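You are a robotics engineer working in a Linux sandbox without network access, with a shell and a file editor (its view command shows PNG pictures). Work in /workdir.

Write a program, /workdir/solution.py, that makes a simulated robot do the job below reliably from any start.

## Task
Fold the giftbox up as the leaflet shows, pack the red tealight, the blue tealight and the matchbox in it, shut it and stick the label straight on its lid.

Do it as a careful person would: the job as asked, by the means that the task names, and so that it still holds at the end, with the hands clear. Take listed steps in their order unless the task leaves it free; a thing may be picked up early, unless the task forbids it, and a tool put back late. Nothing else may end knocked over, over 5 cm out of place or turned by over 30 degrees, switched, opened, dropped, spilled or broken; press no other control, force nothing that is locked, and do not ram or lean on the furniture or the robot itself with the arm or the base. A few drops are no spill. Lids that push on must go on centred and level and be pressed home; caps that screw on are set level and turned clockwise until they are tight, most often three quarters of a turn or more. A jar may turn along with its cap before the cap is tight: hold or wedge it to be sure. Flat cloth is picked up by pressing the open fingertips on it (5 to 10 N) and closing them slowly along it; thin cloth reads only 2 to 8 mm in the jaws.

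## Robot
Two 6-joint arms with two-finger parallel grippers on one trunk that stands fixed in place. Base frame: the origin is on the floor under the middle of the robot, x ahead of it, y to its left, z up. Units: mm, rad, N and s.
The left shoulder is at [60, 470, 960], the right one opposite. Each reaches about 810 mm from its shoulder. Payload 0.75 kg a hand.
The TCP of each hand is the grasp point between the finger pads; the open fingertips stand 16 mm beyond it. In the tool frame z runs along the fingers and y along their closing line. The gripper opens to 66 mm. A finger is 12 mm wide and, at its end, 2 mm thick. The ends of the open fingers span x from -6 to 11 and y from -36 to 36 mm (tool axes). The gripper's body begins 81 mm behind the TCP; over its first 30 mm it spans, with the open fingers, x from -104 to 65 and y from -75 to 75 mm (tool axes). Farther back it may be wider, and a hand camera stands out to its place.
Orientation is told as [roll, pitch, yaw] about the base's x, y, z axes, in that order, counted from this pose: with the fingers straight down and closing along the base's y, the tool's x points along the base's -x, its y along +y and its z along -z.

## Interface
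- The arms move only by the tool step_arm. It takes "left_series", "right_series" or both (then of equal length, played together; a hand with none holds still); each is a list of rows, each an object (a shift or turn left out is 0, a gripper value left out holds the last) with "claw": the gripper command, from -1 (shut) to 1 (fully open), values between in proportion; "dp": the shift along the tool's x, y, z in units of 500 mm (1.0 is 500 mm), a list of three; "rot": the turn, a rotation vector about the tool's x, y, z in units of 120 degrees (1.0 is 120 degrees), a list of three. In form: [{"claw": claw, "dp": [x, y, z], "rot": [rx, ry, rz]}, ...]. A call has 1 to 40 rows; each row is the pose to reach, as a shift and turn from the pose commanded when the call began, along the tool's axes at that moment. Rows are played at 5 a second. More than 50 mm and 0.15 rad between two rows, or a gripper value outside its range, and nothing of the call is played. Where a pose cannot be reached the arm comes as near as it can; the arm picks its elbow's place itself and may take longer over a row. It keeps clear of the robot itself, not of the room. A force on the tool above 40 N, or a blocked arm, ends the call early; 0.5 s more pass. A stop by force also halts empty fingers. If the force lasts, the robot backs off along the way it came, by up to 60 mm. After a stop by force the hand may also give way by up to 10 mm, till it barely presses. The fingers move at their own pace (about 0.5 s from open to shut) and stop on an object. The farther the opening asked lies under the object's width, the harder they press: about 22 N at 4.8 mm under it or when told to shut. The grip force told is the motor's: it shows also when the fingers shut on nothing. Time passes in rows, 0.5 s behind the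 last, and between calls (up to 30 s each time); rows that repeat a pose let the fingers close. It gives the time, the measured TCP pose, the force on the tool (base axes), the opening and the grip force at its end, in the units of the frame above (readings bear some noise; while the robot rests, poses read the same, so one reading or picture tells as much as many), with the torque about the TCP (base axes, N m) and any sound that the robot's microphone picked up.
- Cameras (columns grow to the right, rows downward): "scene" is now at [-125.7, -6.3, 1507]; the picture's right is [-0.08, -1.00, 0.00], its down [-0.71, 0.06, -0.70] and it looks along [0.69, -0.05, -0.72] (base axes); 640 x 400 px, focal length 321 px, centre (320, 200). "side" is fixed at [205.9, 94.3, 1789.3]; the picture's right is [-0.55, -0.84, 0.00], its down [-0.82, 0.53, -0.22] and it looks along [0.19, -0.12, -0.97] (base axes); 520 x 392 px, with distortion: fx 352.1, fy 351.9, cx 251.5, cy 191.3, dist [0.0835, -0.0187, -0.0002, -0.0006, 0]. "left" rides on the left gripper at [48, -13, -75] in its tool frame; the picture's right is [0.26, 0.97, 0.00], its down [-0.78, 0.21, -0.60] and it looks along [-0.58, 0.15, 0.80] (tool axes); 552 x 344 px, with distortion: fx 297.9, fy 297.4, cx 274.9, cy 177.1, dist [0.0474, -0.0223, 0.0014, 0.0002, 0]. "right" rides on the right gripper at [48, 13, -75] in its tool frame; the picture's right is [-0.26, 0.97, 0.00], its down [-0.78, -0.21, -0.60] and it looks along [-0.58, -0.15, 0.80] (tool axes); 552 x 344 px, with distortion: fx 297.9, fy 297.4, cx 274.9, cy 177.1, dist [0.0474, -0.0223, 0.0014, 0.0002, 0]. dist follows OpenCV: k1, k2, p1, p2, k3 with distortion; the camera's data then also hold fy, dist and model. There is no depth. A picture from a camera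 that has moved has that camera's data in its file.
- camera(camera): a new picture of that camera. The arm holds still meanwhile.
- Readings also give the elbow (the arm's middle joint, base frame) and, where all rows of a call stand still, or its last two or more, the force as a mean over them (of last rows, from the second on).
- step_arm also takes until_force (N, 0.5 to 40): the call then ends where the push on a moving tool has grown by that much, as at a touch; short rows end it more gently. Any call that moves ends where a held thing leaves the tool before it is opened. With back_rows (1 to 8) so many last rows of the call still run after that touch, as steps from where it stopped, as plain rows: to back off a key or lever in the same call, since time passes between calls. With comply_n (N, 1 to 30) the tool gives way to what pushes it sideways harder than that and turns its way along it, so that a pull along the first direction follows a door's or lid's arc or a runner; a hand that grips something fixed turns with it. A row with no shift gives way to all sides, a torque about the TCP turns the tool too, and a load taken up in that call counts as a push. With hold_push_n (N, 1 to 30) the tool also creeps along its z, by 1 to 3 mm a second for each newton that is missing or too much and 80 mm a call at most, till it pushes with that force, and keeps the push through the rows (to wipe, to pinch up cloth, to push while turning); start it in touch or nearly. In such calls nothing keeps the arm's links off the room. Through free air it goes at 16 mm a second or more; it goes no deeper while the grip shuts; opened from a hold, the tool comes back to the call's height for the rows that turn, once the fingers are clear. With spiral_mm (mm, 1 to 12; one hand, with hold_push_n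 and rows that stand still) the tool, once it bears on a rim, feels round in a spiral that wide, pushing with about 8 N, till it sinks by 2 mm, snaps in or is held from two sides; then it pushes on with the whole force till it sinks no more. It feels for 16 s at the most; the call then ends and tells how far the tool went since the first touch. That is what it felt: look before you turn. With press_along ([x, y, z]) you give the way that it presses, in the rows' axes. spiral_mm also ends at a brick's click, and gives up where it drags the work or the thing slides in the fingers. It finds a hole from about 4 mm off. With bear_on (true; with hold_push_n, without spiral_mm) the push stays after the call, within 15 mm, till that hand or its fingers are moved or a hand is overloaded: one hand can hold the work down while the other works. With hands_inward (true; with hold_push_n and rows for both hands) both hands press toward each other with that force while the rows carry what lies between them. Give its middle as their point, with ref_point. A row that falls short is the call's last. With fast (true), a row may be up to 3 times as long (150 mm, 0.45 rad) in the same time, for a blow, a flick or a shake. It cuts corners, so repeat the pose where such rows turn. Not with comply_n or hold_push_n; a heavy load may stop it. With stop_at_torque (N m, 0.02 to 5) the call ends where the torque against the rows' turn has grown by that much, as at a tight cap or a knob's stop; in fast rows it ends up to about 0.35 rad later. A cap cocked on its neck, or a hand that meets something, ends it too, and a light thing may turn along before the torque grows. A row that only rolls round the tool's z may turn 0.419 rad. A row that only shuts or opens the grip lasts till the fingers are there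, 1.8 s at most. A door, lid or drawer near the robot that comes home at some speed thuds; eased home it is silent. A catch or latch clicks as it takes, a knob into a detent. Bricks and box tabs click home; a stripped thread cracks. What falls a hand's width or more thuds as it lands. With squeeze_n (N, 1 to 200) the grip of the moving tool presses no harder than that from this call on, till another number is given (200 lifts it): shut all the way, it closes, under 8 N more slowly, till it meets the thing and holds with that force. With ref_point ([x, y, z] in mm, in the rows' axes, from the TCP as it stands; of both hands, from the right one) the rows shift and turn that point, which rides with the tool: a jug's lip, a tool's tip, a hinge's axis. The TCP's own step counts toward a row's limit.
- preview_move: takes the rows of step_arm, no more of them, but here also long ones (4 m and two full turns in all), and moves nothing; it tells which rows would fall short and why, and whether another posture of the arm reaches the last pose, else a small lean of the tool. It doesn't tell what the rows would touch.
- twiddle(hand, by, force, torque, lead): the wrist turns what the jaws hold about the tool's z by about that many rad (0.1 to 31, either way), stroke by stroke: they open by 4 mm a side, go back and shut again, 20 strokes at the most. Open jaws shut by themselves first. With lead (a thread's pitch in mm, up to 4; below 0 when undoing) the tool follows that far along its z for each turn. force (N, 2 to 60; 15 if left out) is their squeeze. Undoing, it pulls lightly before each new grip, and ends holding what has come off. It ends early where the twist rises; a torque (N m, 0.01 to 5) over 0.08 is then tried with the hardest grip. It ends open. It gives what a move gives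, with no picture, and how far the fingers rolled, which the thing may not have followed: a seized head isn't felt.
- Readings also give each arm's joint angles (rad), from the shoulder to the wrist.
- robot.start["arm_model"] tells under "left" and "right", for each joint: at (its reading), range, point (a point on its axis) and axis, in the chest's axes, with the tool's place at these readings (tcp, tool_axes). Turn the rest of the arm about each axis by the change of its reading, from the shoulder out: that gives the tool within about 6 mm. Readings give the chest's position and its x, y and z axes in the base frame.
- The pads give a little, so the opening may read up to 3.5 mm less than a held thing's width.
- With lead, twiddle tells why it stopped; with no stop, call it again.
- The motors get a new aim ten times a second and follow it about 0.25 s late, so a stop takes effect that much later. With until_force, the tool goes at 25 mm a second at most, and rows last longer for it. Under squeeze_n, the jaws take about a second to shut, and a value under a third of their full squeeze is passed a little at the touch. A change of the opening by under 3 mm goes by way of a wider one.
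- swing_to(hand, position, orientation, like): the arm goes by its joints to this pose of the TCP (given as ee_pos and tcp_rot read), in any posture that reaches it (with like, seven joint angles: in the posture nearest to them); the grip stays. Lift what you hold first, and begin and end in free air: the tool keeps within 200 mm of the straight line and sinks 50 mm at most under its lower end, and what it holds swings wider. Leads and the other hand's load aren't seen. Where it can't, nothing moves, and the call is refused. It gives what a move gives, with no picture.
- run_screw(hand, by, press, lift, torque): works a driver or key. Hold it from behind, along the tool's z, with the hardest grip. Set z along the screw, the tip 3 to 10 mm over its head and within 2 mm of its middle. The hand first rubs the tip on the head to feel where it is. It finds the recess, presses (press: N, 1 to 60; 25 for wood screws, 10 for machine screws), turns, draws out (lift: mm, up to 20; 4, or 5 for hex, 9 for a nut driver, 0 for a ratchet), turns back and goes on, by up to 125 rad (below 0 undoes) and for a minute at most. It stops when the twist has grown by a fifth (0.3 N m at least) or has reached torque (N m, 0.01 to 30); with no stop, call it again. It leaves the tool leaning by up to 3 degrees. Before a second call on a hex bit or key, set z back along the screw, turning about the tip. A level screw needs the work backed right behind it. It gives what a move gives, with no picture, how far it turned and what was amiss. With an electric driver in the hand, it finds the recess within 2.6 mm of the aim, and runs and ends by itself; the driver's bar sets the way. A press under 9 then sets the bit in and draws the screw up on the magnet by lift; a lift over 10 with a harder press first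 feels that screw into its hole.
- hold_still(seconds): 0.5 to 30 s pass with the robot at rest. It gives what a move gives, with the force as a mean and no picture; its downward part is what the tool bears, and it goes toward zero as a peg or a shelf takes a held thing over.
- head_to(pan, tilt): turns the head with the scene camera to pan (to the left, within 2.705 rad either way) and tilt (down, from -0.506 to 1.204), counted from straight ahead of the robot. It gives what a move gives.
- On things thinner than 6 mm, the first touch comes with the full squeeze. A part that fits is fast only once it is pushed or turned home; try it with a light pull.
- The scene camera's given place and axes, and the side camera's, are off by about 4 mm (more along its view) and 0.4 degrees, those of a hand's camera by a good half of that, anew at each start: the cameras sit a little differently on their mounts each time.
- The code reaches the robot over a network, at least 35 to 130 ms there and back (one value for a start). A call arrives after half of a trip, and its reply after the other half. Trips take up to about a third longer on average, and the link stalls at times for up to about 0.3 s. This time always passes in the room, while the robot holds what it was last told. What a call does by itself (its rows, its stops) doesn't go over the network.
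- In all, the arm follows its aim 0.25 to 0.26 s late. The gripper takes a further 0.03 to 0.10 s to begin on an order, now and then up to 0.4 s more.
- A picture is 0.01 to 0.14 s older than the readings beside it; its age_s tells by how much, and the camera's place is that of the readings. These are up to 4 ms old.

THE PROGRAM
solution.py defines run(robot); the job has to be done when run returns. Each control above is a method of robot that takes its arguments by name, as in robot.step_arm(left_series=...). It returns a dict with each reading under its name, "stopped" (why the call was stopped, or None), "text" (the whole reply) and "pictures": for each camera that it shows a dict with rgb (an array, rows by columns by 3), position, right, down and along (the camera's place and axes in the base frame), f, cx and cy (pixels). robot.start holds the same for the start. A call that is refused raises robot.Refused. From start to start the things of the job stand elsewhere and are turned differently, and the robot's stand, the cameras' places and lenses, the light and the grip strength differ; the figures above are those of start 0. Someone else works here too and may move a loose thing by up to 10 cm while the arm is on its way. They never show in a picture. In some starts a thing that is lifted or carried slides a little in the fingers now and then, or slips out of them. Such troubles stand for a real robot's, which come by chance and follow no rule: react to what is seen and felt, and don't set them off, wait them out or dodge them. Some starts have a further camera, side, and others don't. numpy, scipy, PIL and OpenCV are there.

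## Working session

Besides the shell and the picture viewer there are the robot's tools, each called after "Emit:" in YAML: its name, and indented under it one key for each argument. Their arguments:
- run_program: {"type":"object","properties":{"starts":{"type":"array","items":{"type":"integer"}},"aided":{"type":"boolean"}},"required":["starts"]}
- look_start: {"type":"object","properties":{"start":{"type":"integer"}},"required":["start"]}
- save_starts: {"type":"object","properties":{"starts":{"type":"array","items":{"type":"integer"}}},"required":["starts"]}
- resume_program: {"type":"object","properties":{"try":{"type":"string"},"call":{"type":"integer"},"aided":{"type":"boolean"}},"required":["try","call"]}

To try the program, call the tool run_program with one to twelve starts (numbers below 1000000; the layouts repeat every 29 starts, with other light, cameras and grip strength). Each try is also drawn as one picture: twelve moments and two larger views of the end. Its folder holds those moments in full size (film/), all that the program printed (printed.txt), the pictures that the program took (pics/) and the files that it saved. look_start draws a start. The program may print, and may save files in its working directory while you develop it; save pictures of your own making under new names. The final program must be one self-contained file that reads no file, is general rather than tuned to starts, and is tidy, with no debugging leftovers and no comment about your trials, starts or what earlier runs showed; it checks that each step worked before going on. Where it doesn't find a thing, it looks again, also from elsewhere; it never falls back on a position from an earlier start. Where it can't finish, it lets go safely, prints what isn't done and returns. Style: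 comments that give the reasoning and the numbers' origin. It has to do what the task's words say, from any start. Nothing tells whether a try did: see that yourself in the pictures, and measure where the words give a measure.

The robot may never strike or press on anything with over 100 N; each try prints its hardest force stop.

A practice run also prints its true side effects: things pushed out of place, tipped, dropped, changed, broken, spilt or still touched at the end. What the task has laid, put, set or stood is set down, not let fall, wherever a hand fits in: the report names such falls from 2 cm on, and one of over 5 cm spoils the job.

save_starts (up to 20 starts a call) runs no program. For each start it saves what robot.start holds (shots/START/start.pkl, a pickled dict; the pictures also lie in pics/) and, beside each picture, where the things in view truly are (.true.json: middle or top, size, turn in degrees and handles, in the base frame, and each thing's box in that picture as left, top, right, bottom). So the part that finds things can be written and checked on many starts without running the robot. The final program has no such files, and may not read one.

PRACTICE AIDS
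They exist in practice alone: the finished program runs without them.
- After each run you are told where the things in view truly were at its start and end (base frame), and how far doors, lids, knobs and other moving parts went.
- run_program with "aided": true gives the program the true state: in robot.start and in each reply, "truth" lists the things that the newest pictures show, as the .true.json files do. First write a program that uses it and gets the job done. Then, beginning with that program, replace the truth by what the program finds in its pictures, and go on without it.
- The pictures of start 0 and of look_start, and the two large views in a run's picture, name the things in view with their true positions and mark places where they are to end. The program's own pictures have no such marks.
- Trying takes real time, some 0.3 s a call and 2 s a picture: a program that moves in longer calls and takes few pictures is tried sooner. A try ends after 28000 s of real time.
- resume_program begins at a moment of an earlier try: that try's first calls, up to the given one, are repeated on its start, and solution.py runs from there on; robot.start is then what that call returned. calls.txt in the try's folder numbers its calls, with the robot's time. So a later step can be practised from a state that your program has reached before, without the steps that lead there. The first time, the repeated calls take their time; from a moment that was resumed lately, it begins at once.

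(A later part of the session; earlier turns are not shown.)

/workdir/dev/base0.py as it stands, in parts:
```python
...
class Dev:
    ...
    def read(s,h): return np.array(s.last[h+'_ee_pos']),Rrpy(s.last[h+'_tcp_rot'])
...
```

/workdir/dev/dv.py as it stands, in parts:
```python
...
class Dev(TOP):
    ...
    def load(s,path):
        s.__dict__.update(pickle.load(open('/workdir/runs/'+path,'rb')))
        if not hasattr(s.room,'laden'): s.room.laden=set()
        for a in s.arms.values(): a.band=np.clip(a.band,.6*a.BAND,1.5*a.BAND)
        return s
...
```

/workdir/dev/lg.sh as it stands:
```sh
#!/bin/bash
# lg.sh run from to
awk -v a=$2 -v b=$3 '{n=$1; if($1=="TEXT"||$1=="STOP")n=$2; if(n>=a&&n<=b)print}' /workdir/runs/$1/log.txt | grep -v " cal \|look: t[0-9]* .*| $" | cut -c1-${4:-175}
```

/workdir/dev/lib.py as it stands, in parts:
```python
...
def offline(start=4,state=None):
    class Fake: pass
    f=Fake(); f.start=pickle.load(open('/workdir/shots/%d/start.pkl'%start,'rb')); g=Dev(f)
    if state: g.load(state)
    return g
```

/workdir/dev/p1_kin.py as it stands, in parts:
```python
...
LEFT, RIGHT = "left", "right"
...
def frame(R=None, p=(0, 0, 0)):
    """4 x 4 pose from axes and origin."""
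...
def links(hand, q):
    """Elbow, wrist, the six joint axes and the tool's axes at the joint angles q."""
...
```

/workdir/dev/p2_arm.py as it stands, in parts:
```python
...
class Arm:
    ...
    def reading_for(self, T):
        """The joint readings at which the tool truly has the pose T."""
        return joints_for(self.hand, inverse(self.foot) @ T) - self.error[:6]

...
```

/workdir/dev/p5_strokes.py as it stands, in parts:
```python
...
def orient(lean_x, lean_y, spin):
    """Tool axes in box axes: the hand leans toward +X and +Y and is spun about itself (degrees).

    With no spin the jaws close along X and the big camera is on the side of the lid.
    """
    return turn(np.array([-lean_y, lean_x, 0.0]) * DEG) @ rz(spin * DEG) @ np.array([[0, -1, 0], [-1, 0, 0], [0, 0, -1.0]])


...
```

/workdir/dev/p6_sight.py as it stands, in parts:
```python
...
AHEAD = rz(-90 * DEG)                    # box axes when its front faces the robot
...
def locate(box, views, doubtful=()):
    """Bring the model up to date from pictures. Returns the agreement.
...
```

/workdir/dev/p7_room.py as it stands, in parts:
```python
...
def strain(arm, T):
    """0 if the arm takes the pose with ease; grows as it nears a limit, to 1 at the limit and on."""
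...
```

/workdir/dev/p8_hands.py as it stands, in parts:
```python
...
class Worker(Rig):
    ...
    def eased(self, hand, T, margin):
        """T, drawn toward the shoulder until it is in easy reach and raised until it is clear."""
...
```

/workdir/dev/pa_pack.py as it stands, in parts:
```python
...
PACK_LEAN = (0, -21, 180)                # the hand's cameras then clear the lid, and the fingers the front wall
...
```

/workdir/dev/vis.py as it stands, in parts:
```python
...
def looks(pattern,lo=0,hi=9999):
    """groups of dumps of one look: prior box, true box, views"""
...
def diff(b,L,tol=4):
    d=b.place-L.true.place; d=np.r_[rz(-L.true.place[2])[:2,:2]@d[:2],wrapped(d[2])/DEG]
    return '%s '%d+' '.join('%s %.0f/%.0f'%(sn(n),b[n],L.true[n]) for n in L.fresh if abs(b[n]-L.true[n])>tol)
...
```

```bash
cd /workdir; for s in 7 28 18 2 25 8 24 17 23; do echo "== $s"; awk '/ turned t.*tuck/{print prev; c=4} c>0{print; c--} {prev=$0}' runs/099_start$s/log.txt | sed 's/box off \(\[[^]]*\]\) t0/\1/' | cut -c1-135 | grep -v FAR; done; grep -h "^TEXT\|   TEXT" runs/099_start25/log.txt | tail -5 | cut -c1-150
```

```text
== 7
558 pinched t1142 l e[0.8 0.9 1.1] F[2 2 4] o0.9 | 
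559 turned t1146 l e[ 1.6 -1.3  0.3] F[-1  0  3] o0.9 | lid -0, tuck 70
560 opened t1148 l e[1.2 0.9 3.7] F[2 1 3] o50.4 | tuck 51
562 tuck held t1164 l e[ 7.1  4.2 16.1] F[-3 -3 11] o51.7 | tuck 59
569 look:  t1177 l e[-1.2  0.  -0.4] F[-2 -4 -2] o66.1 | lid 2, tuck 33
574 pinched t1185 l e[-0.  -0.1 -0.4] F[4 2 0] o0.8 | tuck 30
575 turned t1188 l e[ 0.4 -2.  -0.3] F[1 0 2] o0.8 | tuck 70
576 opened t1190 l e[ 0.6 -0.7  2.2] F[-1  0  4] o50.7 | tuck 52
578 tuck held t1206 l e[ 8.1  3.2 16.5] F[-3 -3 11] o51.6 | tuck 60
585 look:  t1220 l e[-0.7  0.4 -0.8] F[-2 -5 -2] o66.3 | lid 5, tuck 34
590 pinched t1228 l e[-0.2  0.7  3.1] F[4 2 1] o0.0 | tuck 58
591 turned t1231 l e[0.4 0.1 2.2] F[0 0 4] o0.0 | tuck 81
592 opened t1233 l e[-0.3  0.3 -1.3] F[1 1 2] o49.6 | tuck 40
594 tuck held t1249 l e[ 1.4  1.3 -0.7] F[-2 -1  2] o49.6 | 
601 look:  t1263 l e[ 0.3  0.3 -0.9] F[-3 -4 -1] o65.7 | b 83
== 28
594 pinched t1225 l e[0.  0.2 0.3] F[ 0 -1  0] o0.9 | [ 1.7  0.4 -0. ], lid -1
595 turned t1229 l e[ 0.8  0.1 -0.5] F[ 1 -1  3] o1.0 | [ 1.7  0.4 -1. ], tuck 70
596 opened t1231 l e[0.7 2.8 1.4] F[1 1 4] o50.5 | [ 1.7  0.4 -1. ], lid 8, tuck 52
598 tuck held t1247 l e[3.2 2.2 5. ] F[-1 -1  5] o50.4 | [ 1.8  1.4 -1. ], lid 21, tuck 42
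612 pinched t1271 l e[-0.8 -0.7 -0.3] F[0 0 0] o0.0 | [ 1.7 -0.3 -0.5], tuck 34
613 turned t1274 l e[ 0.5 -0.   2.3] F[0 0 6] o0.0 | [ 1.7  0.7 -0.5], tuck 77
614 opened t1276 l e[-1.5 -0.1  1. ] F[1 1 1] o50.5 | [ 1.7  0.7 -0.5], tuck 69
616 tuck held t1292 l e[1.  1.  1.5] F[-1 -2  3] o50.6 | [ 1.7  0.7 -0.5]
== 18
555 pinched t1154 l e[-0.5 -0.9  0.5] F[-2 -3  2] o0.8 | [ 1.7  0.2 -0.5], lid 0
556 turned t1158 l e[ 0.2 -1.2  0.3] F[-1  0  3] o0.8 | [ 1.7  0.2 -0.5], tuck 70
557 opened t1160 l e[-0.3  1.7  2.9] F[2 1 4] o50.6 | [ 1.7  0.2 -0.5], lid 8, tuck 51
559 tuck held t1176 l e[4.1 3.1 5.6] F[-2 -1  4] o50.5 | [ 1.7  0.2 -0.5], lid 20, tuck 42
566 look:  t1189 l e[-0.7 -0.1 -1.3] F[-1 -4 -1] o66.1 | [ 1.3 -0.  -0.4], lid 9, tuck 32
573 pinched t1200 l e[-0.5  0.2  0.5] F[ 3  1 -1] o0.0 | [ 1.3 -0.  -0.4]
574 turned t1203 l e[-0.3  0.6  2.2] F[-1 -2  4] o0.0 | [ 1.3 -0.  -0.4], tuck 76
575 opened t1205 l e[-0.6  0.4  1. ] F[2 0 2] o50.4 | [ 1.3 -0.  -0.4], tuck 67
577 tuck held t1221 l e[ 4.  -0.2  4.4] F[-2 -3  5] o51.0 | [ 1.3  1.  -0.4], tuck 119
== 2
546 pinched t1132 l e[ 0.4 -1.1 -1.1] F[1 0 0] o0.8 | [ 1.3 -0.3  0.2], lid -0
547 turned t1136 l e[ 1.2 -1.8 -0.4] F[ 2 -1  3] o0.8 | [ 1.3 -0.3 -0.8], tuck 69
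548 opened t1138 l e[-0.7  0.5  1.6] F[0 0 4] o50.1 | [ 1.3 -0.3 -0.8], tuck 52
550 tuck held t1154 l e[3.1 0.6 3.9] F[-2 -1  4] o50.0 | [ 1.3 -0.3 -0.8], lid 22, tuck 41
563 pinched t1176 l e[ 0.1 -0.4 -0.1] F[1 0 0] o0.0 | tuck 34
564 turned t1179 l e[ 0.3 -1.3  0.4] F[ 0 -1  4] o0.0 | [ 1.8 -1.  -0.5], tuck 79
565 opened t1181 l e[-1.4 -0.3 -0.7] F[0 1 2] o50.8 | [ 1.8 -1.  -0.5], tuck 70
567 tuck held t1197 l e[ 3.  -0.9  2.2] F[-2 -2  5] o50.7 | 
== 25
553 pinched t1146 l e[ 0.3 -0.5  0.5] F[2 2 0] o1.1 | [ 1.2 -0.1  0.4], lid -1
554 turned t1150 l e[ 1.4 -0.4  0.1] F[-1 -1  3] o1.1 | [ 1.2 -0.1 -0.6], tuck 70
555 opened t1152 l e[1.7 2.  2.9] F[0 0 4] o50.3 | [ 1.2 -0.1 -0.6], tuck 52
557 tuck held t1168 l e[2.4 3.  7.1] F[-3 -2  7] o50.6 | [ 1.2 -0.1 -0.6], tuck 116
== 8
514 pinched t1122 l e[ 0.2 -0.1 -0.3] F[3 2 0] o0.8 | Rin 87, Rout 91, Rtop 92, [ 2.  -0.1  0.2], lid 0
515 turned t1127 l e[ 0.8 -1.5 -0.3] F[-1 -2  3] o0.8 | [ 2.1  0.9 -0.8], tuck 69
516 opened t1129 l e[0.5 0.7 1.9] F[2 1 4] o50.7 | [ 2.1  0.9 -0.8], tuck 52
518 tuck held t1145 l e[4.5 2.8 9.6] F[-4 -2  8] o51.3 | [ 2.2  1.9 -0.8], lid 6, tuck 118
== 24
550 pinched t1136 l e[-0.2  0.4  1.4] F[4 5 2] o0.8 | [ 1.6  0.8 -0.7]
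551 turned t1140 l e[ 0.7 -1.7 -0.1] F[ 0 -1  3] o0.8 | [ 1.6  0.8 -0.7], lid -0, tuck 71
552 opened t1142 l e[0.  0.7 1.8] F[1 1 4] o50.7 | [ 1.6  0.8 -0.7], lid 8, tuck 53
554 tuck held t1158 l e[2.1 3.8 7.1] F[-3 -2  6] o50.4 | [ 1.6  0.8 -0.7], lid 3, tuck 119
== 17
572 pinched t1153 l e[ 0.6 -0.7  0.1] F[-5 -4  0] o0.5 | lid -0
573 turned t1157 l e[ 0.4 -2.1 -0.4] F[1 0 4] o0.6 | tuck 69
574 opened t1159 l e[0.9 0.5 3.4] F[1 0 3] o50.5 | lid 8, tuck 51
576 tuck held t1175 l e[2.2 4.3 6. ] F[-4 -2  6] o50.5 | tuck 122
== 23
553 pinched t1182 l e[0.5 0.3 0.7] F[4 2 0] o0.7 | [ 1.4  0.3 -0.6]
554 turned t1187 l e[ 1.  -1.4 -0.2] F[ 1 -1  3] o0.7 | [ 1.4  1.3 -0.6], lid -0, tuck 70
555 opened t1189 l e[0.9 0.5 1.7] F[1 1 4] o50.1 | [ 1.4  1.3 -0.6], lid 8, tuck 52
557 tuck held t1205 l e[3.6 1.  3.7] F[-3 -2  5] o50.3 | [ 1.4  1.3 -0.6], tuck 121
564 look:  t1218 l e[-0.2  0.4 -2. ] F[-3 -2 -2] o65.7 | b 88, lid 2, tuck 72
   TEXT 377 heard: click
   TEXT 437 heard: click
```

```bash
cd /workdir/dev; cat > t1.py <<'E'
exec(open('/workdir/dev/vis.py').read())
import sys
for s in sys.argv[1:]:
  for L in looks('099_start'+s,560,700):
    if 'label_box' in L.where or (L.doubtful and L.doubtful[0]=='lid'):
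        b=copy.deepcopy(L.prior); b['lid']=b['tuck']=90
        locate(b,L.views,['lid']); print(L.tag,L.side,L.target[2],'lid %.0f/%.0f'%(b['lid'],L.true['lid']),diff(b,L,99))
E
nproc; for s in 11 28 18 8 25 2; do python3 t1.py $s > /tmp/t1_$s.txt 2>&1 & done; wait; cat /tmp/t1_*.txt
```

```text
2
099s11/575 -1 95 lid 77/76 [-1.7 -0.1  0.2] 
099s11/595 -1 95 lid 78/77 [-2.   0.8 -0.6] 
099s11/612 -1 95 lid 85/77 [-2.3  1.  -0.1] 
099s11/618 1 25 lid 44/45 [ 1.  2. -1.] 
099s11/623 -1 25 lid 44/84 [-2.4 -0.2 -0.8] 
099s18/614 -1 95 lid 82/91 [-2.1  0.8  0.3] 
099s18/632 -1 95 lid 88/90 [-1.3  1.6 -0.4] 
099s18/638 1 25 lid 84/90 [ 0.6  1.5 -0.5] 
099s18/643 -1 25 lid 88/86 [-0.3  1.2 -0.3] 
099s2/602 -1 95 lid 91/90 [-1.   0.4  0.3] 
099s2/608 1 25 lid 91/90 [0.  0.5 0.2] 
099s2/613 -1 25 lid 90/91 [-0.8 -0.5  0.4] 
099s25/597 -1 95 lid 92/91 [-0.8  1.   0.4] 
099s25/603 1 25 lid 88/90 [-0.5  0.9  0.1] 
099s25/608 -1 25 lid 92/90 [-1.3  0.6  0.5] 
099s28/653 -1 95 lid 82/87 [-1.   1.5  0.5] 
099s28/672 -1 95 lid 89/90 [-0.6  2.1  0.3] 
099s28/678 1 25 lid 88/90 [-0.   2.7  0.1] 
099s28/683 -1 25 lid 89/88 [-1.   1.8  0.4] 
099s8/565 1 25 lid 88/91 [-1.2  0.7  0.4] 
099s8/570 -1 25 lid 87/88 [-3.  -0.7  0.6] 
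```

```bash
cd /workdir; dev/lg.sh 099_start6 0 999 150 | sed 's/box off \(\[[^]]*\]\) t0/\1/' | head -50; echo; dev/lg.sh 099_start24 0 999 150 | grep -B3 -A3 "MISHAP" | head -30; echo;  dev/lg.sh 099_start0 0 999 190 | head -70
```

```text
9 offset [12.9 -5.4  0. ] board [ 228. -392.] [540. 382.] label [ 2.  -3.6  0. ] mat 0.84 d[-0.9  2.3  0. ] y2 red 0.82 d[-2.8 -1.6  0. ] blu 0.82 d[-
30 offset [13.  -5.5  0. ] board [ 228. -392.] [540. 382.] label [ 1.9 -3.6  0. ] mat 0.84 d[-0.9  2.4  0. ] y2 red 0.83 d[-2.9 -1.6  0. ] blu 0.82 d[
50 offset [13.  -5.3 -0. ] board [ 228. -392.] [540. 382.] label [ 2.1 -3.7  0. ] mat 0.84 d[-1.1  2.3  0. ] y2 red 0.83 d[-3.1 -1.7  0. ] blu 0.82 d[
52 seen mat 2.17 d[-0.2  0.8  0. ] y0 tilt 0 t86 l e[-1.3 -1.6  0.3] F[-3 -5  1] o53.9 | 
54 seen mat 2.11 d[-0.2  0.8  0. ] y0 tilt 0 t87 l e[-1.1 -1.5  0.8] F[-3 -5  1] o53.9 | 
57 gripped matchbox free 20 t90 l e[1.  0.9 1.2] F[-4 -6  3] o34.2 | 
61 over t97 l e[-0.1  0.1 -0.4] F[-1  1  2] o34.2 | 
63 down t99 l e[-0.2 -0.7  1.3] F[-1 -2  6] o34.2 | 
65 parked matchbox [480. 418.] [72.] 6 t102 l e[ 0.1  1.9 -0.2] F[ 0 -1 -3] o41.3 | 
   TEXT 66 left hand out of reach, approached as far as the arm can: row 18 (row 18: the arm would meet the robot's body; short by 18.0 mm and 0.122 r
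66 MISHAP travel out of reach t106 l e[0. 0. 0.] F[0 3 2] o66.2 | 
67 FAR unseen mat 0.80 d[0.9 0.3 0. ] y0 tilt 0 t106 l e[0. 0. 0.] F[0 3 2] o66.2 | 
73 FAR unseen mat 1.06 d[-233.1  -24.7    4. ] y62 tilt 0 t120 l e[-0.1  0.7  1.6] F[1 4 1] o66.2 | 
75 FAR unseen mat 0.77 d[-233.1  -24.7    4. ] y62 tilt 0 t122 l e[ 0.9 -1.3 -0.2] F[-4 -3 -1] o66.2 | 
77 FAR unseen mat 1.07 d[-233.1  -24.7    4. ] y62 tilt 0 t124 l e[-0.7  1.1  0.5] F[-3 -5 -1] o66.2 | 
79 FAR unseen mat 1.05 d[-233.1  -24.7    4. ] y62 tilt 0 t125 l e[-1.3  0.9 -0.3] F[ 3  5 -1] o66.2 | 
81 FAR unseen mat 1.07 d[-233.1  -24.7    4. ] y62 tilt 0 t127 l e[-0.8  0.8  0.5] F[ 0  5 -1] o66.2 | 
83 FAR unseen mat 1.06 d[-233.1  -24.7    4. ] y62 tilt 0 t128 l e[0.9 0.4 0.7] F[2 3 0] o66.2 | 
85 FAR unseen mat 0.76 d[-233.1  -24.7    4. ] y62 tilt 0 t130 l e[ 0.8  0.5 -2.3] F[-4 -2  0] o66.2 | 
87 FAR unseen mat 0.76 d[-233.1  -24.7    4. ] y62 tilt 0 t132 l e[-0.9 -1.1  2.7] F[-6 -2 -1] o66.2 | 

59 over t95 l e[-0.2  0.4 -0.4] F[ 2  3 -2] o33.7 | 
61 down t97 l e[-1.7 -1.   2.2] F[-3 -6 13] o33.7 | 
63 parked matchbox [360. 430.] [70.] 6 t100 l e[-0.1  0.1 -0.7] F[-1  0 -3] o41.0 | 
63 MISHAP travel out of reach t100 l e[-0.1  0.1 -0.7] F[-1  0 -3] o41.0 | 
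64 seen mat 1.83 d[-4.1  2.4 -4. ] y0 tilt 9 t100 l e[-0.1  0.1 -0.7] F[-1  0 -3] o41.0 | 
66 FAR unseen blu 0.48 d[-6.  -1.2  0. ] tilt 0 t103 l e[-2.9 -1.5  1.1] F[-2 -5  1] o66.0 | 
66 MISHAP set_aside the blue tealight has moved t103 l e[-2.9 -1.5  1.1] F[-2 -5  1] o66.0 | 
68 seen blu 0.94 d[-2.   2.8  0. ] tilt 0 t105 l e[ 0.1 -0.3 -1.6] F[ 3  5 -2] o66.0 | 
70 seen blu 0.61 d[-3.   2.8  0. ] tilt 0 t107 l e[1.1 0.  0.6] F[-3 -5  0] o66.0 | 
72 seen blu 0.77 d[-3.   3.8  0. ] tilt 0 t108 l e[1.1 0.7 1.6] F[1 0 1] o66.0 | 
--
80 down t120 l e[-0.8  1.   1.6] F[-1 -7  8] o53.5 | 
82 parked blue tealight [474. 430.] [70.] 6 t122 l e[0.6 0.6 0.3] F[ 0  0 -4] o60.3 | 
   TEXT 83 left hand out of reach, approached as far as the arm can: row 8 (row 8: the arm would meet the robot's body; short by 19.0 mm and 0.052 rad
83 MISHAP travel out of reach t125 l e[0. 0. 0.] F[1 2 1] o66.0 | 
84 FAR unseen blu 0.00 d[-4.1  1.2  0. ] tilt 0 t125 l e[0. 0. 0.] F[1 2 1] o66.0 | 
   TEXT 89 left hand out of reach, approached as far as the arm can: row 22 (row 22: the arm would meet the robot's body; short by 5.0 mm and 0.07 rad
89 MISHAP travel out of reach t137 l e[0. 0. 0.] F[1 2 2] o66.0 | 
90 FAR unseen blu 0.00 d[-16.1 -11.8   0.6] tilt 0 t137 l e[0. 0. 0.] F[1 2 2] o66.0 | 
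94 FAR unseen blu 0.00 d[-16.1 -11.8   0.6] tilt 0 t142 l e[-0.9 -0.5  0. ] F[-4 -5  0] o66.0 | 
97 FAR unseen blu 0.00 d[-16.1 -11.8   0.6] tilt 0 t144 l e[-0.3 -0.2  0.7] F[-5 -8 -2] o66.0 | 

9 offset [ 9.3  5.7 -0.1] board [ 288. -380.] [636. 394.] label [-1.  -2.8  0. ] mat 0.73 d[-1.7  0.2  0. ] y-6 red 0.84 d[-1.6  2.4  0. ] blu 0.87 d[-5.6 -1.9 -0.9] t12 r e[ 5.9 -2.8  1. ] 
31 offset [ 9.3  5.7 -0.1] board [ 288. -380.] [636. 394.] label [-0.9 -2.8  0. ] mat 0.74 d[-1.8  0.2  0. ] y-6 red 0.84 d[-1.7  2.4  0. ] blu 0.87 d[-5.6 -2.  -0.9] t48 r e[ 7.  -2.2 -0.4]
52 offset [ 9.2  5.7 -0.1] board [ 288. -380.] [636. 394.] label [-0.9 -2.8  0. ] mat 0.73 d[-1.7  0.2  0. ] y-6 red 0.84 d[-1.6  2.3  0. ] blu 0.87 d[-5.6 -2.  -0.9] t84 r e[13.6 -7.3  0.9]
54 seen red 0.89 d[-0.6  1.3  0. ] tilt 0 t88 l e[-0.9  1.7  1.1] F[4 8 1] o66.2 | 
56 seen red 0.83 d[-1.6  0.3  0. ] tilt 0 t89 l e[ 0.4 -1.1  1.6] F[-1 -1  2] o66.2 | 
59 gripped red tealight free 16 t92 l e[-0.1  0.2  1.2] F[2 5 2] o53.3 | 
63 over t96 l e[-0.5 -1.   0.4] F[-1 -3 -3] o53.3 | 
65 down t99 l e[0.4 0.1 1.1] F[3 8 2] o53.3 | 
67 parked red tealight [582. 328.] [15.] 9 t102 l e[-0.3  0.8 -3. ] F[ 1  1 -2] o60.4 | 
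70 seen red 0.91 d[-0.7  0.3  0. ] tilt 0 t111 l e[ 0.1  0.5 -1.2] F[-3 -4 -2] o65.9 | 
72 seen blu 0.92 d[-1.4 -0.1  0. ] tilt 0 t118 l e[ 1.   1.2 -0.6] F[1 0 2] o65.9 | 
74 seen blu 0.84 d[-1.4 -0.1  0. ] tilt 0 t119 l e[-0.6  0.3  0.6] F[0 0 1] o65.9 | 
77 gripped blue tealight free 20 t123 l e[-0.1 -0.3  0.2] F[3 4 4] o53.6 | 
80 over t128 l e[-0.4 -0.5 -0.4] F[0 3 1] o53.6 | 
82 down t130 l e[ 0.3  0.6 -0.5] F[1 4 2] o53.6 | 
84 parked blue tealight [342. 436.] [78.] 6 t133 l e[-0.7 -1.   0.6] F[-1 -1 -3] o59.4 | 
86 seen blu 0.94 d[-0.8  0.   0. ] tilt 0 t141 l e[-0.4 -0.1  0.6] F[-1 -2 -1] o65.7 | 
95 turned t167 l e[ 12.8 -20.6  -0. ] F[ 9 -3  6] o0.0 | box off [42.9 46.5 65. ] t1
102 offset [ 9.8  6.2 -0.1] board [ 288. -380.] [636. 394.] label [-1.2 -3.3  0. ] mat 0.73 d[-2.4 -0.2  0. ] y-6 red 0.83 d[-2.3  1.   0. ] blu 0.85 d[-11.5  -4.5   0. ] t182 r e[ -2.4 -15.
111 turned t202 l e[-16.3 -22.6  -0.2] F[  2 -12   6] o0.0 | box off [23.2 17.6 25. ] t1
118 offset [9.5 5.2 0.4] board [ 288. -380.] [636. 394.] label [-3.7 -2.3  0. ] mat 0.73 d[1.  0.6 0. ] y-6 red 0.84 d[0.6 0.8 0. ] blu 0.85 d[-7.6 -2.6  0. ] t217 r e[ -9.2 -12.2   1.8] F[-
128 turned t242 l e[-0.  -0.3  0. ] F[-3  3 -2] o0.2 | box off [ 1.8 -1.4  2. ] t0
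135 offset [ 9.4  5.5 -0.4] board [ 288. -380.] [636. 394.] label [ 1.  -2.3  0. ] mat 0.73 d[-4.1  0.7  0. ] y-6 red 0.83 d[-3.7  2.7  0. ] blu 0.85 d[-13.5  -4.1   0. ] t257 r e[ -6.9 -13.
145 turned t282 l e[-8.1 -3.2 -0.1] F[-4  0  3] o0.1 | 
152 offset [ 9.4  5.7 -0.3] board [ 288. -380.] [636. 394.] label [ 0.1 -2.6  0. ] mat 0.73 d[-3.1  0.4  0. ] y-6 red 0.83 d[-2.9  2.   0. ] blu 0.85 d[-12.4  -4.1   0. ] t297 r e[ -8.4 -12.
159 turned t319 l e[-1.2 -2.   0. ] F[-2  3 -3] o0.2 | 
166 offset [ 9.2  6.  -0.2] board [ 288. -380.] [636. 394.] label [-0.2 -3.   0. ] mat 0.73 d[-2.5  0.   0. ] y-6 red 0.84 d[-2.3  1.5  0. ] blu 0.85 d[-11.7  -4.4   0. ] t334 r e[ -8.1 -13.
175 turned t358 l e[-8.8 -3.1  0.1] F[-3  4 -2] o0.0 | 
182 offset [9.6 6.  0.1] board [ 288. -380.] [636. 394.] label [-2.1 -3.   0. ] mat 0.73 d[-1. -0.  0.] y-6 red 0.84 d[-1.1  0.8  0. ] blu 0.85 d[-9.9 -3.8  0. ] t373 r e[ -7.2 -13.1   1.4] 
191 turned t397 l e[-7.9 -2.6  0. ] F[-6  0  2] o0.0 | 
198 offset [ 9.6  6.1 -0.2] board [ 288. -380.] [636. 394.] label [-0.6 -3.   0. ] mat 0.74 d[-2.8  0.   0. ] y-6 red 0.83 d[-2.6  1.4  0. ] blu 0.85 d[-12.   -4.4   0. ] t412 r e[ -8.1 -12.
```

```bash
cd /workdir/dev; cat p3_rig.py; sed -n 1,60p p1_kin.py
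```

```text
def rows_between(A, B, speed, most=0.12):
    """Rows needed from A to B. A row lasts 0.2 s; a turn counts like the way of the wrist, 200 mm away."""
    way = np.linalg.norm(apply(B, TIP) - apply(A, TIP))
    angle = np.linalg.norm(turn_of(A[:3, :3].T @ B[:3, :3]))
    return max(1, int(np.ceil(max(max(way, 200 * angle) / (0.2 * speed), angle / most) - 1e-6)))


def blend(A, B, share):
    """The pose that far from A to B, with the fingertips on a straight line."""
    R = A[:3, :3] @ turn(share * turn_of(A[:3, :3].T @ B[:3, :3]))
    return frame(R, (1 - share) * apply(A, TIP) + share * apply(B, TIP) - R @ TIP)


class Mishap(Exception):
    """A move did not go as planned. The step can be tried again once the hands have drawn back."""


class Rig:
    """The robot, moved by true tool poses."""

    def __init__(self, robot):
        self.robot = robot
        self.arms = {hand: Arm(hand) for hand in HANDS}
        self.heard = ""
        self.take(robot.start)
        for arm in self.arms.values():
            arm.command, arm.goal = arm.read, arm.pose
            arm.mount = camera_mount(arm.hand, robot.start)

    def take(self, reply):
        self.reply = reply
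        self.heard += reply["text"]
        for arm in self.arms.values():
            arm.take(reply)

    def call(self, name, **arguments):
        try:
            reply = getattr(self.robot, name)(**arguments)
        except self.robot.Refused as refusal:
            self.give_up(str(refusal))
        if "left_ee_pos" in reply:
            self.take(reply)
        return reply

    def swing(self, hand, T, push=np.zeros(3)):
        """Go by the joints to T. Afterwards the commanded pose is known exactly."""
        arm = self.arms[hand]
        q = arm.reading_for(T)
        arm.drag = np.clip((q - arm.q) / arm.REVERSAL, -1, 1)
        command = arm.command_for(q, push)
        reply = self.call("swing_to", hand=hand, position=command[:3, 3].tolist(), like=np.insert(q, 2, 0).tolist(),
                          orientation=Rotation.from_matrix(command[:3, :3] @ DOWN).as_euler("xyz").tolist())
        if reply["stopped"]:
            self.give_up(reply["stopped"])
        arm.command, arm.goal, arm.push, arm.adrift = command, T, push, False

    def give_up(self, why):
        """After a stop, each arm's command lies somewhere in the friction band round the place reached."""
        for arm in self.arms.values():
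            arm.drag, arm.push = np.zeros(6), np.zeros(3)
            arm.command, arm.goal, arm.adrift = arm.command_for(arm.q), arm.pose, True
        raise Mishap(why)

    def play(self, paths, free=False, boost=0, carrying=False):
        """Play paths of (pose, claw, push) for one hand or both."""
        arms, length = [self.arms[hand] for hand in paths], max(len(path) for path in paths.values())
        paths = [path + [path[-1]] * (length - len(path)) for path in paths.values()]
        before, rows, heading = [arm.q for arm in arms], [[(arm.command, arm.claw) for arm in arms]], [0]
        for n, commands in enumerate(zip(*[arm.commands(path, boost) for arm, path in zip(arms, paths)])):
            last = rows[-1]
            parts = max(rows_between(A, B, 230, 0.14) for (A, _), B in zip(last, commands))
            rows += [[(blend(A, B, (k + 1) / parts), path[n][1]) for (A, _), B, path in zip(last, commands, paths)]
                     for k in range(parts)]
            heading += [n] * parts
        for chunk in np.array_split(np.arange(1, len(rows)), (len(rows) + 38) // 40):
            reply = self.call("step_arm", **{arm.hand + "_series": [arm.row(*rows[k][n]) for k in chunk]
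                                             for n, arm in enumerate(arms)})
            stopped = reply["stopped"] or ("out of reach" if "out of reach" in reply["text"] else "")
            number = re.search(r"row (\d+)", stopped)
            reached = chunk[min(int(number.group(1)), len(chunk)) - 1 if number else -1]
            for arm, path, (command, claw) in zip(arms, paths, rows[reached]):
                arm.command, arm.claw = command, claw
                arm.goal, _, arm.push = path[heading[reached]]
            if "left the tool" in stopped and not carrying:
                # Card that gives way between the jaws counts as dropped, and both arms slacken.
                for arm in self.arms.values():
                    self.swing(arm.hand, arm.goal, arm.push)
                if reached + 1 < len(rows):
                    self.play({arm.hand: path[heading[reached + 1]:] for arm, path in zip(arms, paths)})
                return
            if stopped:
                self.give_up(stopped)
        if free:
            for arm, q in zip(arms, before):
                arm.learn(arm.q - q)

    def move(self, keys, speed=150, free=False, **options):
        """keys: for each hand that moves, its keys. Both hands pass their n-th keys together.

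        A key is a pose, (pose, claw) or (pose, claw, push); a claw of None stays as it is.
        """
        paths = {hand: [] for hand in keys}
        state = {hand: (self.arms[hand].goal, self.arms[hand].claw, self.arms[hand].push) for hand in keys}
        for n in range(max(len(k) for k in keys.values())):
            legs = {}
            for hand, its in keys.items():
                key = its[min(n, len(its) - 1)]
                B, claw, push = ((key if isinstance(key, tuple) else (key,)) + (None, None))[:3]
                legs[hand] = (B, state[hand][1] if claw is None else claw, np.zeros(3) if push is None else push)
            count = max(rows_between(state[hand][0], legs[hand][0], speed) for hand in keys)
            for hand, (B, to, harder) in legs.items():
                A, claw, push = state[hand]
                paths[hand] += [(blend(A, B, t), claw + (to - claw) * t, push + (harder - push) * t)
                                for t in np.arange(1, count + 1) / count]
            state = legs
        return self.play(paths, free, **options)

    def miss(self, hand):
        arm = self.arms[hand]
        return apply(arm.goal, TIP) - apply(arm.pose, TIP)

    def settle(self, hand, within=1.2, tries=3):
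        """In free air: nudge until the fingertips are within so many mm of their goal."""
        arm, boost = self.arms[hand], np.zeros(6)
        if arm.adrift:
            self.swing(hand, arm.goal)
        for _ in range(tries):
            if np.linalg.norm(self.miss(hand)) <= within:
                return
            gap = arm.reading_for(arm.goal) - arm.q
            # A joint that stuck although it was driven that way needs a little more.
            boost = np.where(gap * arm.drag > 0, boost + 0.7 * np.clip(gap, -0.5 * DEG, 0.5 * DEG), 0)
            arm.drag = np.zeros(6)
            self.play({hand: [(arm.goal, arm.claw, np.zeros(3))] * 2}, boost=boost)
import contextlib
import re

import cv2
import numpy as np
from scipy import ndimage
from scipy.spatial import ConvexHull
from scipy.spatial.transform import Rotation

DEG = np.pi / 180
LEFT, RIGHT = "left", "right"
HANDS = (LEFT, RIGHT)


# ---------------------------------------------------------------- rigid motions

def turn(v):
    """Rotation matrix of a rotation vector."""
    return cv2.Rodrigues(np.asarray(v, float))[0]


def turn_of(R):
    """Rotation vector of a rotation matrix."""
    return Rotation.from_matrix(R).as_rotvec()


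def rx(a):
    c, s = np.cos(a), np.sin(a)
    return np.array([[1, 0, 0], [0, c, -s], [0, s, c]])


def ry(a):
    c, s = np.cos(a), np.sin(a)
    return np.array([[c, 0, s], [0, 1, 0], [-s, 0, c]])


def rz(a):
    c, s = np.cos(a), np.sin(a)
    return np.array([[c, -s, 0], [s, c, 0], [0, 0, 1]])


def frame(R=None, p=(0, 0, 0)):
    """4 x 4 pose from axes and origin."""
    T = np.eye(4)
    if R is not None:
        T[:3, :3] = R
    T[:3, 3] = p
    return T


def inverse(T):
    return frame(T[:3, :3].T, -T[:3, :3].T @ T[:3, 3])


def apply(T, points):
    return np.asarray(points, float) @ T[:3, :3].T + T[:3, 3]


def shifted(T, d):
    return frame(T[:3, :3], T[:3, 3] + d)
```

```bash
cd /workdir/dev; grep -h "meet the robot\|out of reach" ../runs/09[5-9]_*/log.txt | cut -c1-200 | head; sed -n 60,137p p1_kin.py; cat > t2.py <<'E'
exec(open('/workdir/dev/vis.py').read())
for run,n in (('099_start6',67),('099_start24',84),('099_start24',90),('099_start24',64)):
    d=pickle.load(open('/workdir/runs/%s/view_%03d.pkl'%(run,n),'rb')); a=d['arms'][LEFT]
    g=offline(4); g.arms.update(d['arms']); g.room.box=d['box']
    print(run,n,'now',a.read[:3,3],np.round(a.q,2).tolist(),links(LEFT,a.q)[:2])
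    for t in d['things'].values():
        if t.place[1]>400:
            T=frame(AHEAD @ orient(*PACK_LEAN), t.place[:3]) @ frame(p=(55, 0, -140)); T=g.eased(LEFT,T,15); q=a.reading_for(T)
            print('  ',t.name,t.place,T[:3,3],np.round(q,2).tolist(),links(LEFT,q)[:2],strain(a,T))
E
python3 t2.py
```

```text
   TEXT 104 right hand out of reach, approached as far as the arm can: row 16 (row 16: joint 2 at its end (1 is at the shoulder); short by 4.0 mm and 0.052 rad)
104 MISHAP shift_blank out of reach t172 l e[0. 0. 0.] F[-4 -6  0] o0.0 r e[0. 0. 0.] F[-7 10 11] o0.2 | box off [ 24.1 -15.5   7. ] t0
   TEXT 123 right hand out of reach, approached as far as the arm can: row 16 (row 16: joint 2 at its end (1 is at the shoulder); short by 4.0 mm and 0.07 rad)
123 MISHAP shift_blank out of reach t211 l e[0. 0. 0.] F[-4 -6  2] o0.0 r e[0. 0. 0.] F[-6 11 11] o0.1 | box off [13.5 -7.7  5. ] t0
   TEXT 147 right hand out of reach, approached as far as the arm can: row 16 (row 16: joint 2 at its end (1 is at the shoulder); short by 4.0 mm and 0.07 rad)
147 MISHAP shift_blank out of reach t256 l e[0. 0. 0.] F[-3 -5  2] o0.0 r e[0. 0. 0.] F[-5 11  9] o0.0 | box off [ 8.7 -5.3  4. ] t1
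   TEXT 169 right hand out of reach, approached as far as the arm can: row 16 (row 16: joint 2 at its end (1 is at the shoulder); short by 5.0 mm and 0.087 rad)
169 MISHAP shift_blank out of reach t298 l e[0. 0. 0.] F[-4 -6  2] o0.1 r e[0. 0. 0.] F[-3 12 11] o0.0 | b 2, box off [ 6.4 -2.8  2. ] t2
   TEXT 193 right hand out of reach, approached as far as the arm can: row 16 (row 16: joint 2 at its end (1 is at the shoulder); short by 5.0 mm and 0.087 rad)
193 MISHAP shift_blank out of reach t345 l e[0. 0. 0.] F[-4 -5  2] o0.0 r e[0. 0. 0.] F[-3 12 10] o0.0 | box off [6.7 0.1 1. ] t1
    return frame(T[:3, :3], T[:3, 3] + d)


def heading(T):
    """Where a frame's x axis points, seen from above."""
    return np.arctan2(T[1, 0], T[0, 0])


def wrapped(angle):
    return (angle + np.pi) % (2 * np.pi) - np.pi


def unit(v):
    v = np.asarray(v, float)
    return v / np.linalg.norm(v)


# ---------------------------------------------------------------- the arms' geometry
# Link lengths and joint directions are those of robot.start["arm_model"].

DOWN = np.diag([-1.0, 1.0, -1.0])        # tool axes at roll = pitch = yaw = 0
FLANGE = np.array([[0, 0, 1.0], [0, 1, 0], [-1, 0, 0]])
MIRROR = {LEFT: -1, RIGHT: 1}            # the left arm counts joints 1, 4 and 6 the other way
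UPPER_ARM = np.array([60.0, 0, 300])
FOREARM, WRIST_TO_TCP = 300.0, 199.7
JOINT_MIN = np.array([-3.05, -1.81, 0.04, -3.05, -1.83, -3.05])
JOINT_MAX = np.array([3.05, 1.22, 3.10, 3.05, 2.19, 3.05])


def shoulder(hand):
    return np.array([60.0, -470.0 * MIRROR[hand], 960.0])


def links(hand, q):
    """Elbow, wrist, the six joint axes and the tool's axes at the joint angles q."""
    s = MIRROR[hand]
    R = rz(s * q[0]) @ ry(q[1])
    elbow = shoulder(hand) + R @ UPPER_ARM
    R = R @ ry(q[2] - np.pi / 2)
    wrist = elbow + FOREARM * R[:, 0]
    axes = [np.array([0, 0, s]), R[:, 1], R[:, 1], s * R[:, 0]]
    R = R @ rx(s * q[3]) @ ry(q[4])
    axes += [R[:, 1], s * R[:, 0]]
    return elbow, wrist, np.array(axes), R @ rx(s * q[5]) @ FLANGE


def forward(hand, q):
    _, wrist, _, R = links(hand, q)
    return frame(R, wrist + WRIST_TO_TCP * R[:, 2])


def joints_for(hand, T):
    """Joint angles (elbow up, wrist bent down) for a tool pose; stretched out if it is too far."""
    s = MIRROR[hand]
    w = T[:3, 3] - WRIST_TO_TCP * T[:3, 2] - shoulder(hand)
    heading, r = np.arctan2(w[1], w[0]), np.hypot(w[0], w[1])
    d, upper = np.hypot(r, w[2]), np.linalg.norm(UPPER_ARM)
    rise = np.arctan2(w[2], r) + np.arccos(min(1, (upper ** 2 + d ** 2 - FOREARM ** 2) / (2 * upper * d)))
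    q2 = np.pi / 2 - rise - np.arctan2(UPPER_ARM[0], UPPER_ARM[2])
    slope = np.arctan2(w[2] - upper * np.sin(rise), r - upper * np.cos(rise))
    M = (rz(heading) @ ry(-slope)).T @ T[:3, :3] @ FLANGE.T
    return np.array([s * heading, q2, np.pi / 2 - slope - q2, s * np.arctan2(M[1, 0], -M[2, 0]),
                     np.arccos(np.clip(M[0, 0], -1, 1)), s * np.arctan2(M[0, 1], M[0, 2])])


def gravity_torque(hand, q):
    """Torque (N m) of the arm's own weight at each joint, from rough link masses (kg)."""
    elbow, wrist, axes, R = links(hand, q)
    base = shoulder(hand)
    masses = np.array([0.8, 0.32, 0.41, 0.12, 0.6])
    centres = np.array([base + 0.7 * (elbow - base), elbow + 0.35 * (wrist - elbow),
                        elbow + 0.87 * (wrist - elbow), wrist + 45 * R[:, 2],
                        wrist + 105 * R[:, 2] - 12 * R[:, 0]])
    torque = np.zeros(6)
    for j, pivot in ((1, base), (2, elbow), (3, wrist), (4, wrist), (5, wrist)):
        lever = masses[j - 1:] @ (centres[j - 1:] - pivot)
        torque[j] = 9.81e-3 * (lever[0] * axes[j, 1] - lever[1] * axes[j, 0])
    return torque
099_start6 67 now [206.  455.4 919.2] [0.19, -0.88, 2.74, -0.08, 1.02, -2.58] (array([-129.1,  506. , 1197.8]), array([ 153.2,  452.2, 1111.8]))
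   matchbox [480.  418.  740.   -2.7] [183.4 454.8 890.4] [0.21, -1.11, 2.91, -0.09, 1.04, -2.86] (array([-177. ,  520.8, 1146.6]), array([ 109. ,  459.5, 1080. ])) 0.27412903499559615
099_start24 84 now [224.2 462.2 919.6] [0.14, -0.9, 2.78, -0.1, 0.88, -2.75] (array([-136.7,  498.1, 1192.6]), array([ 146.9,  457.6, 1103.7]))
   matchbox [359.  432.  740.    3.1] [ 62.6 469.7 890.4] [-3.08, -0.92, 2.87, 0.08, 1.51, 0.09] (array([ 261.5,  457.9, 1189.9]), array([ -16.7,  474.6, 1078.8])) 1.7427155359503361
   blue tealight [474. 430. 740.  -1.] [176.6 458.8 890.4] [0.12, -1.21, 2.93, 0.01, 1.01, -2.98] (array([-197. ,  499.9, 1123.3]), array([  97.7,  465.6, 1078.7])) 1.0482795168125167
099_start24 90 now [184.1 453.5 929.1] [0.11, -1.07, 2.77, 0.02, 1.13, -2.46] (array([-172.9,  494.9, 1156.8]), array([ 123. ,  463.3, 1119. ]))
   matchbox [359.  432.  740.    3.1] [ 62.6 469.7 890.4] [-3.08, -0.92, 2.87, 0.08, 1.51, 0.09] (array([ 261.5,  457.9, 1189.9]), array([ -16.7,  474.6, 1078.8])) 1.7427155359503361
   blue tealight [462.  417.  740.6   0. ] [165.7 456.1 891. ] [0.26, -1.29, 2.93, -0.05, 1.1, -2.82] (array([-202. ,  540.5, 1101.3]), array([  86.9,  462.8, 1079.3])) 0.41581212629064457
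099_start24 64 now [354.6 411.4 793.9] [0.39, 0.29, 2.24, -0.42, 0.76, -0.81] (array([ 192.4,  416.3, 1230.5]), array([351.4, 351.8, 984.5]))
   matchbox [360. 430. 740.  -0.] [ 63.8 469.5 890.4] [-3.08, -0.93, 2.87, 0.08, 1.51, 0.09] (array([ 263.5,  458. , 1188.2]), array([ -15.4,  474.5, 1078.8])) 1.7501800189313896
```

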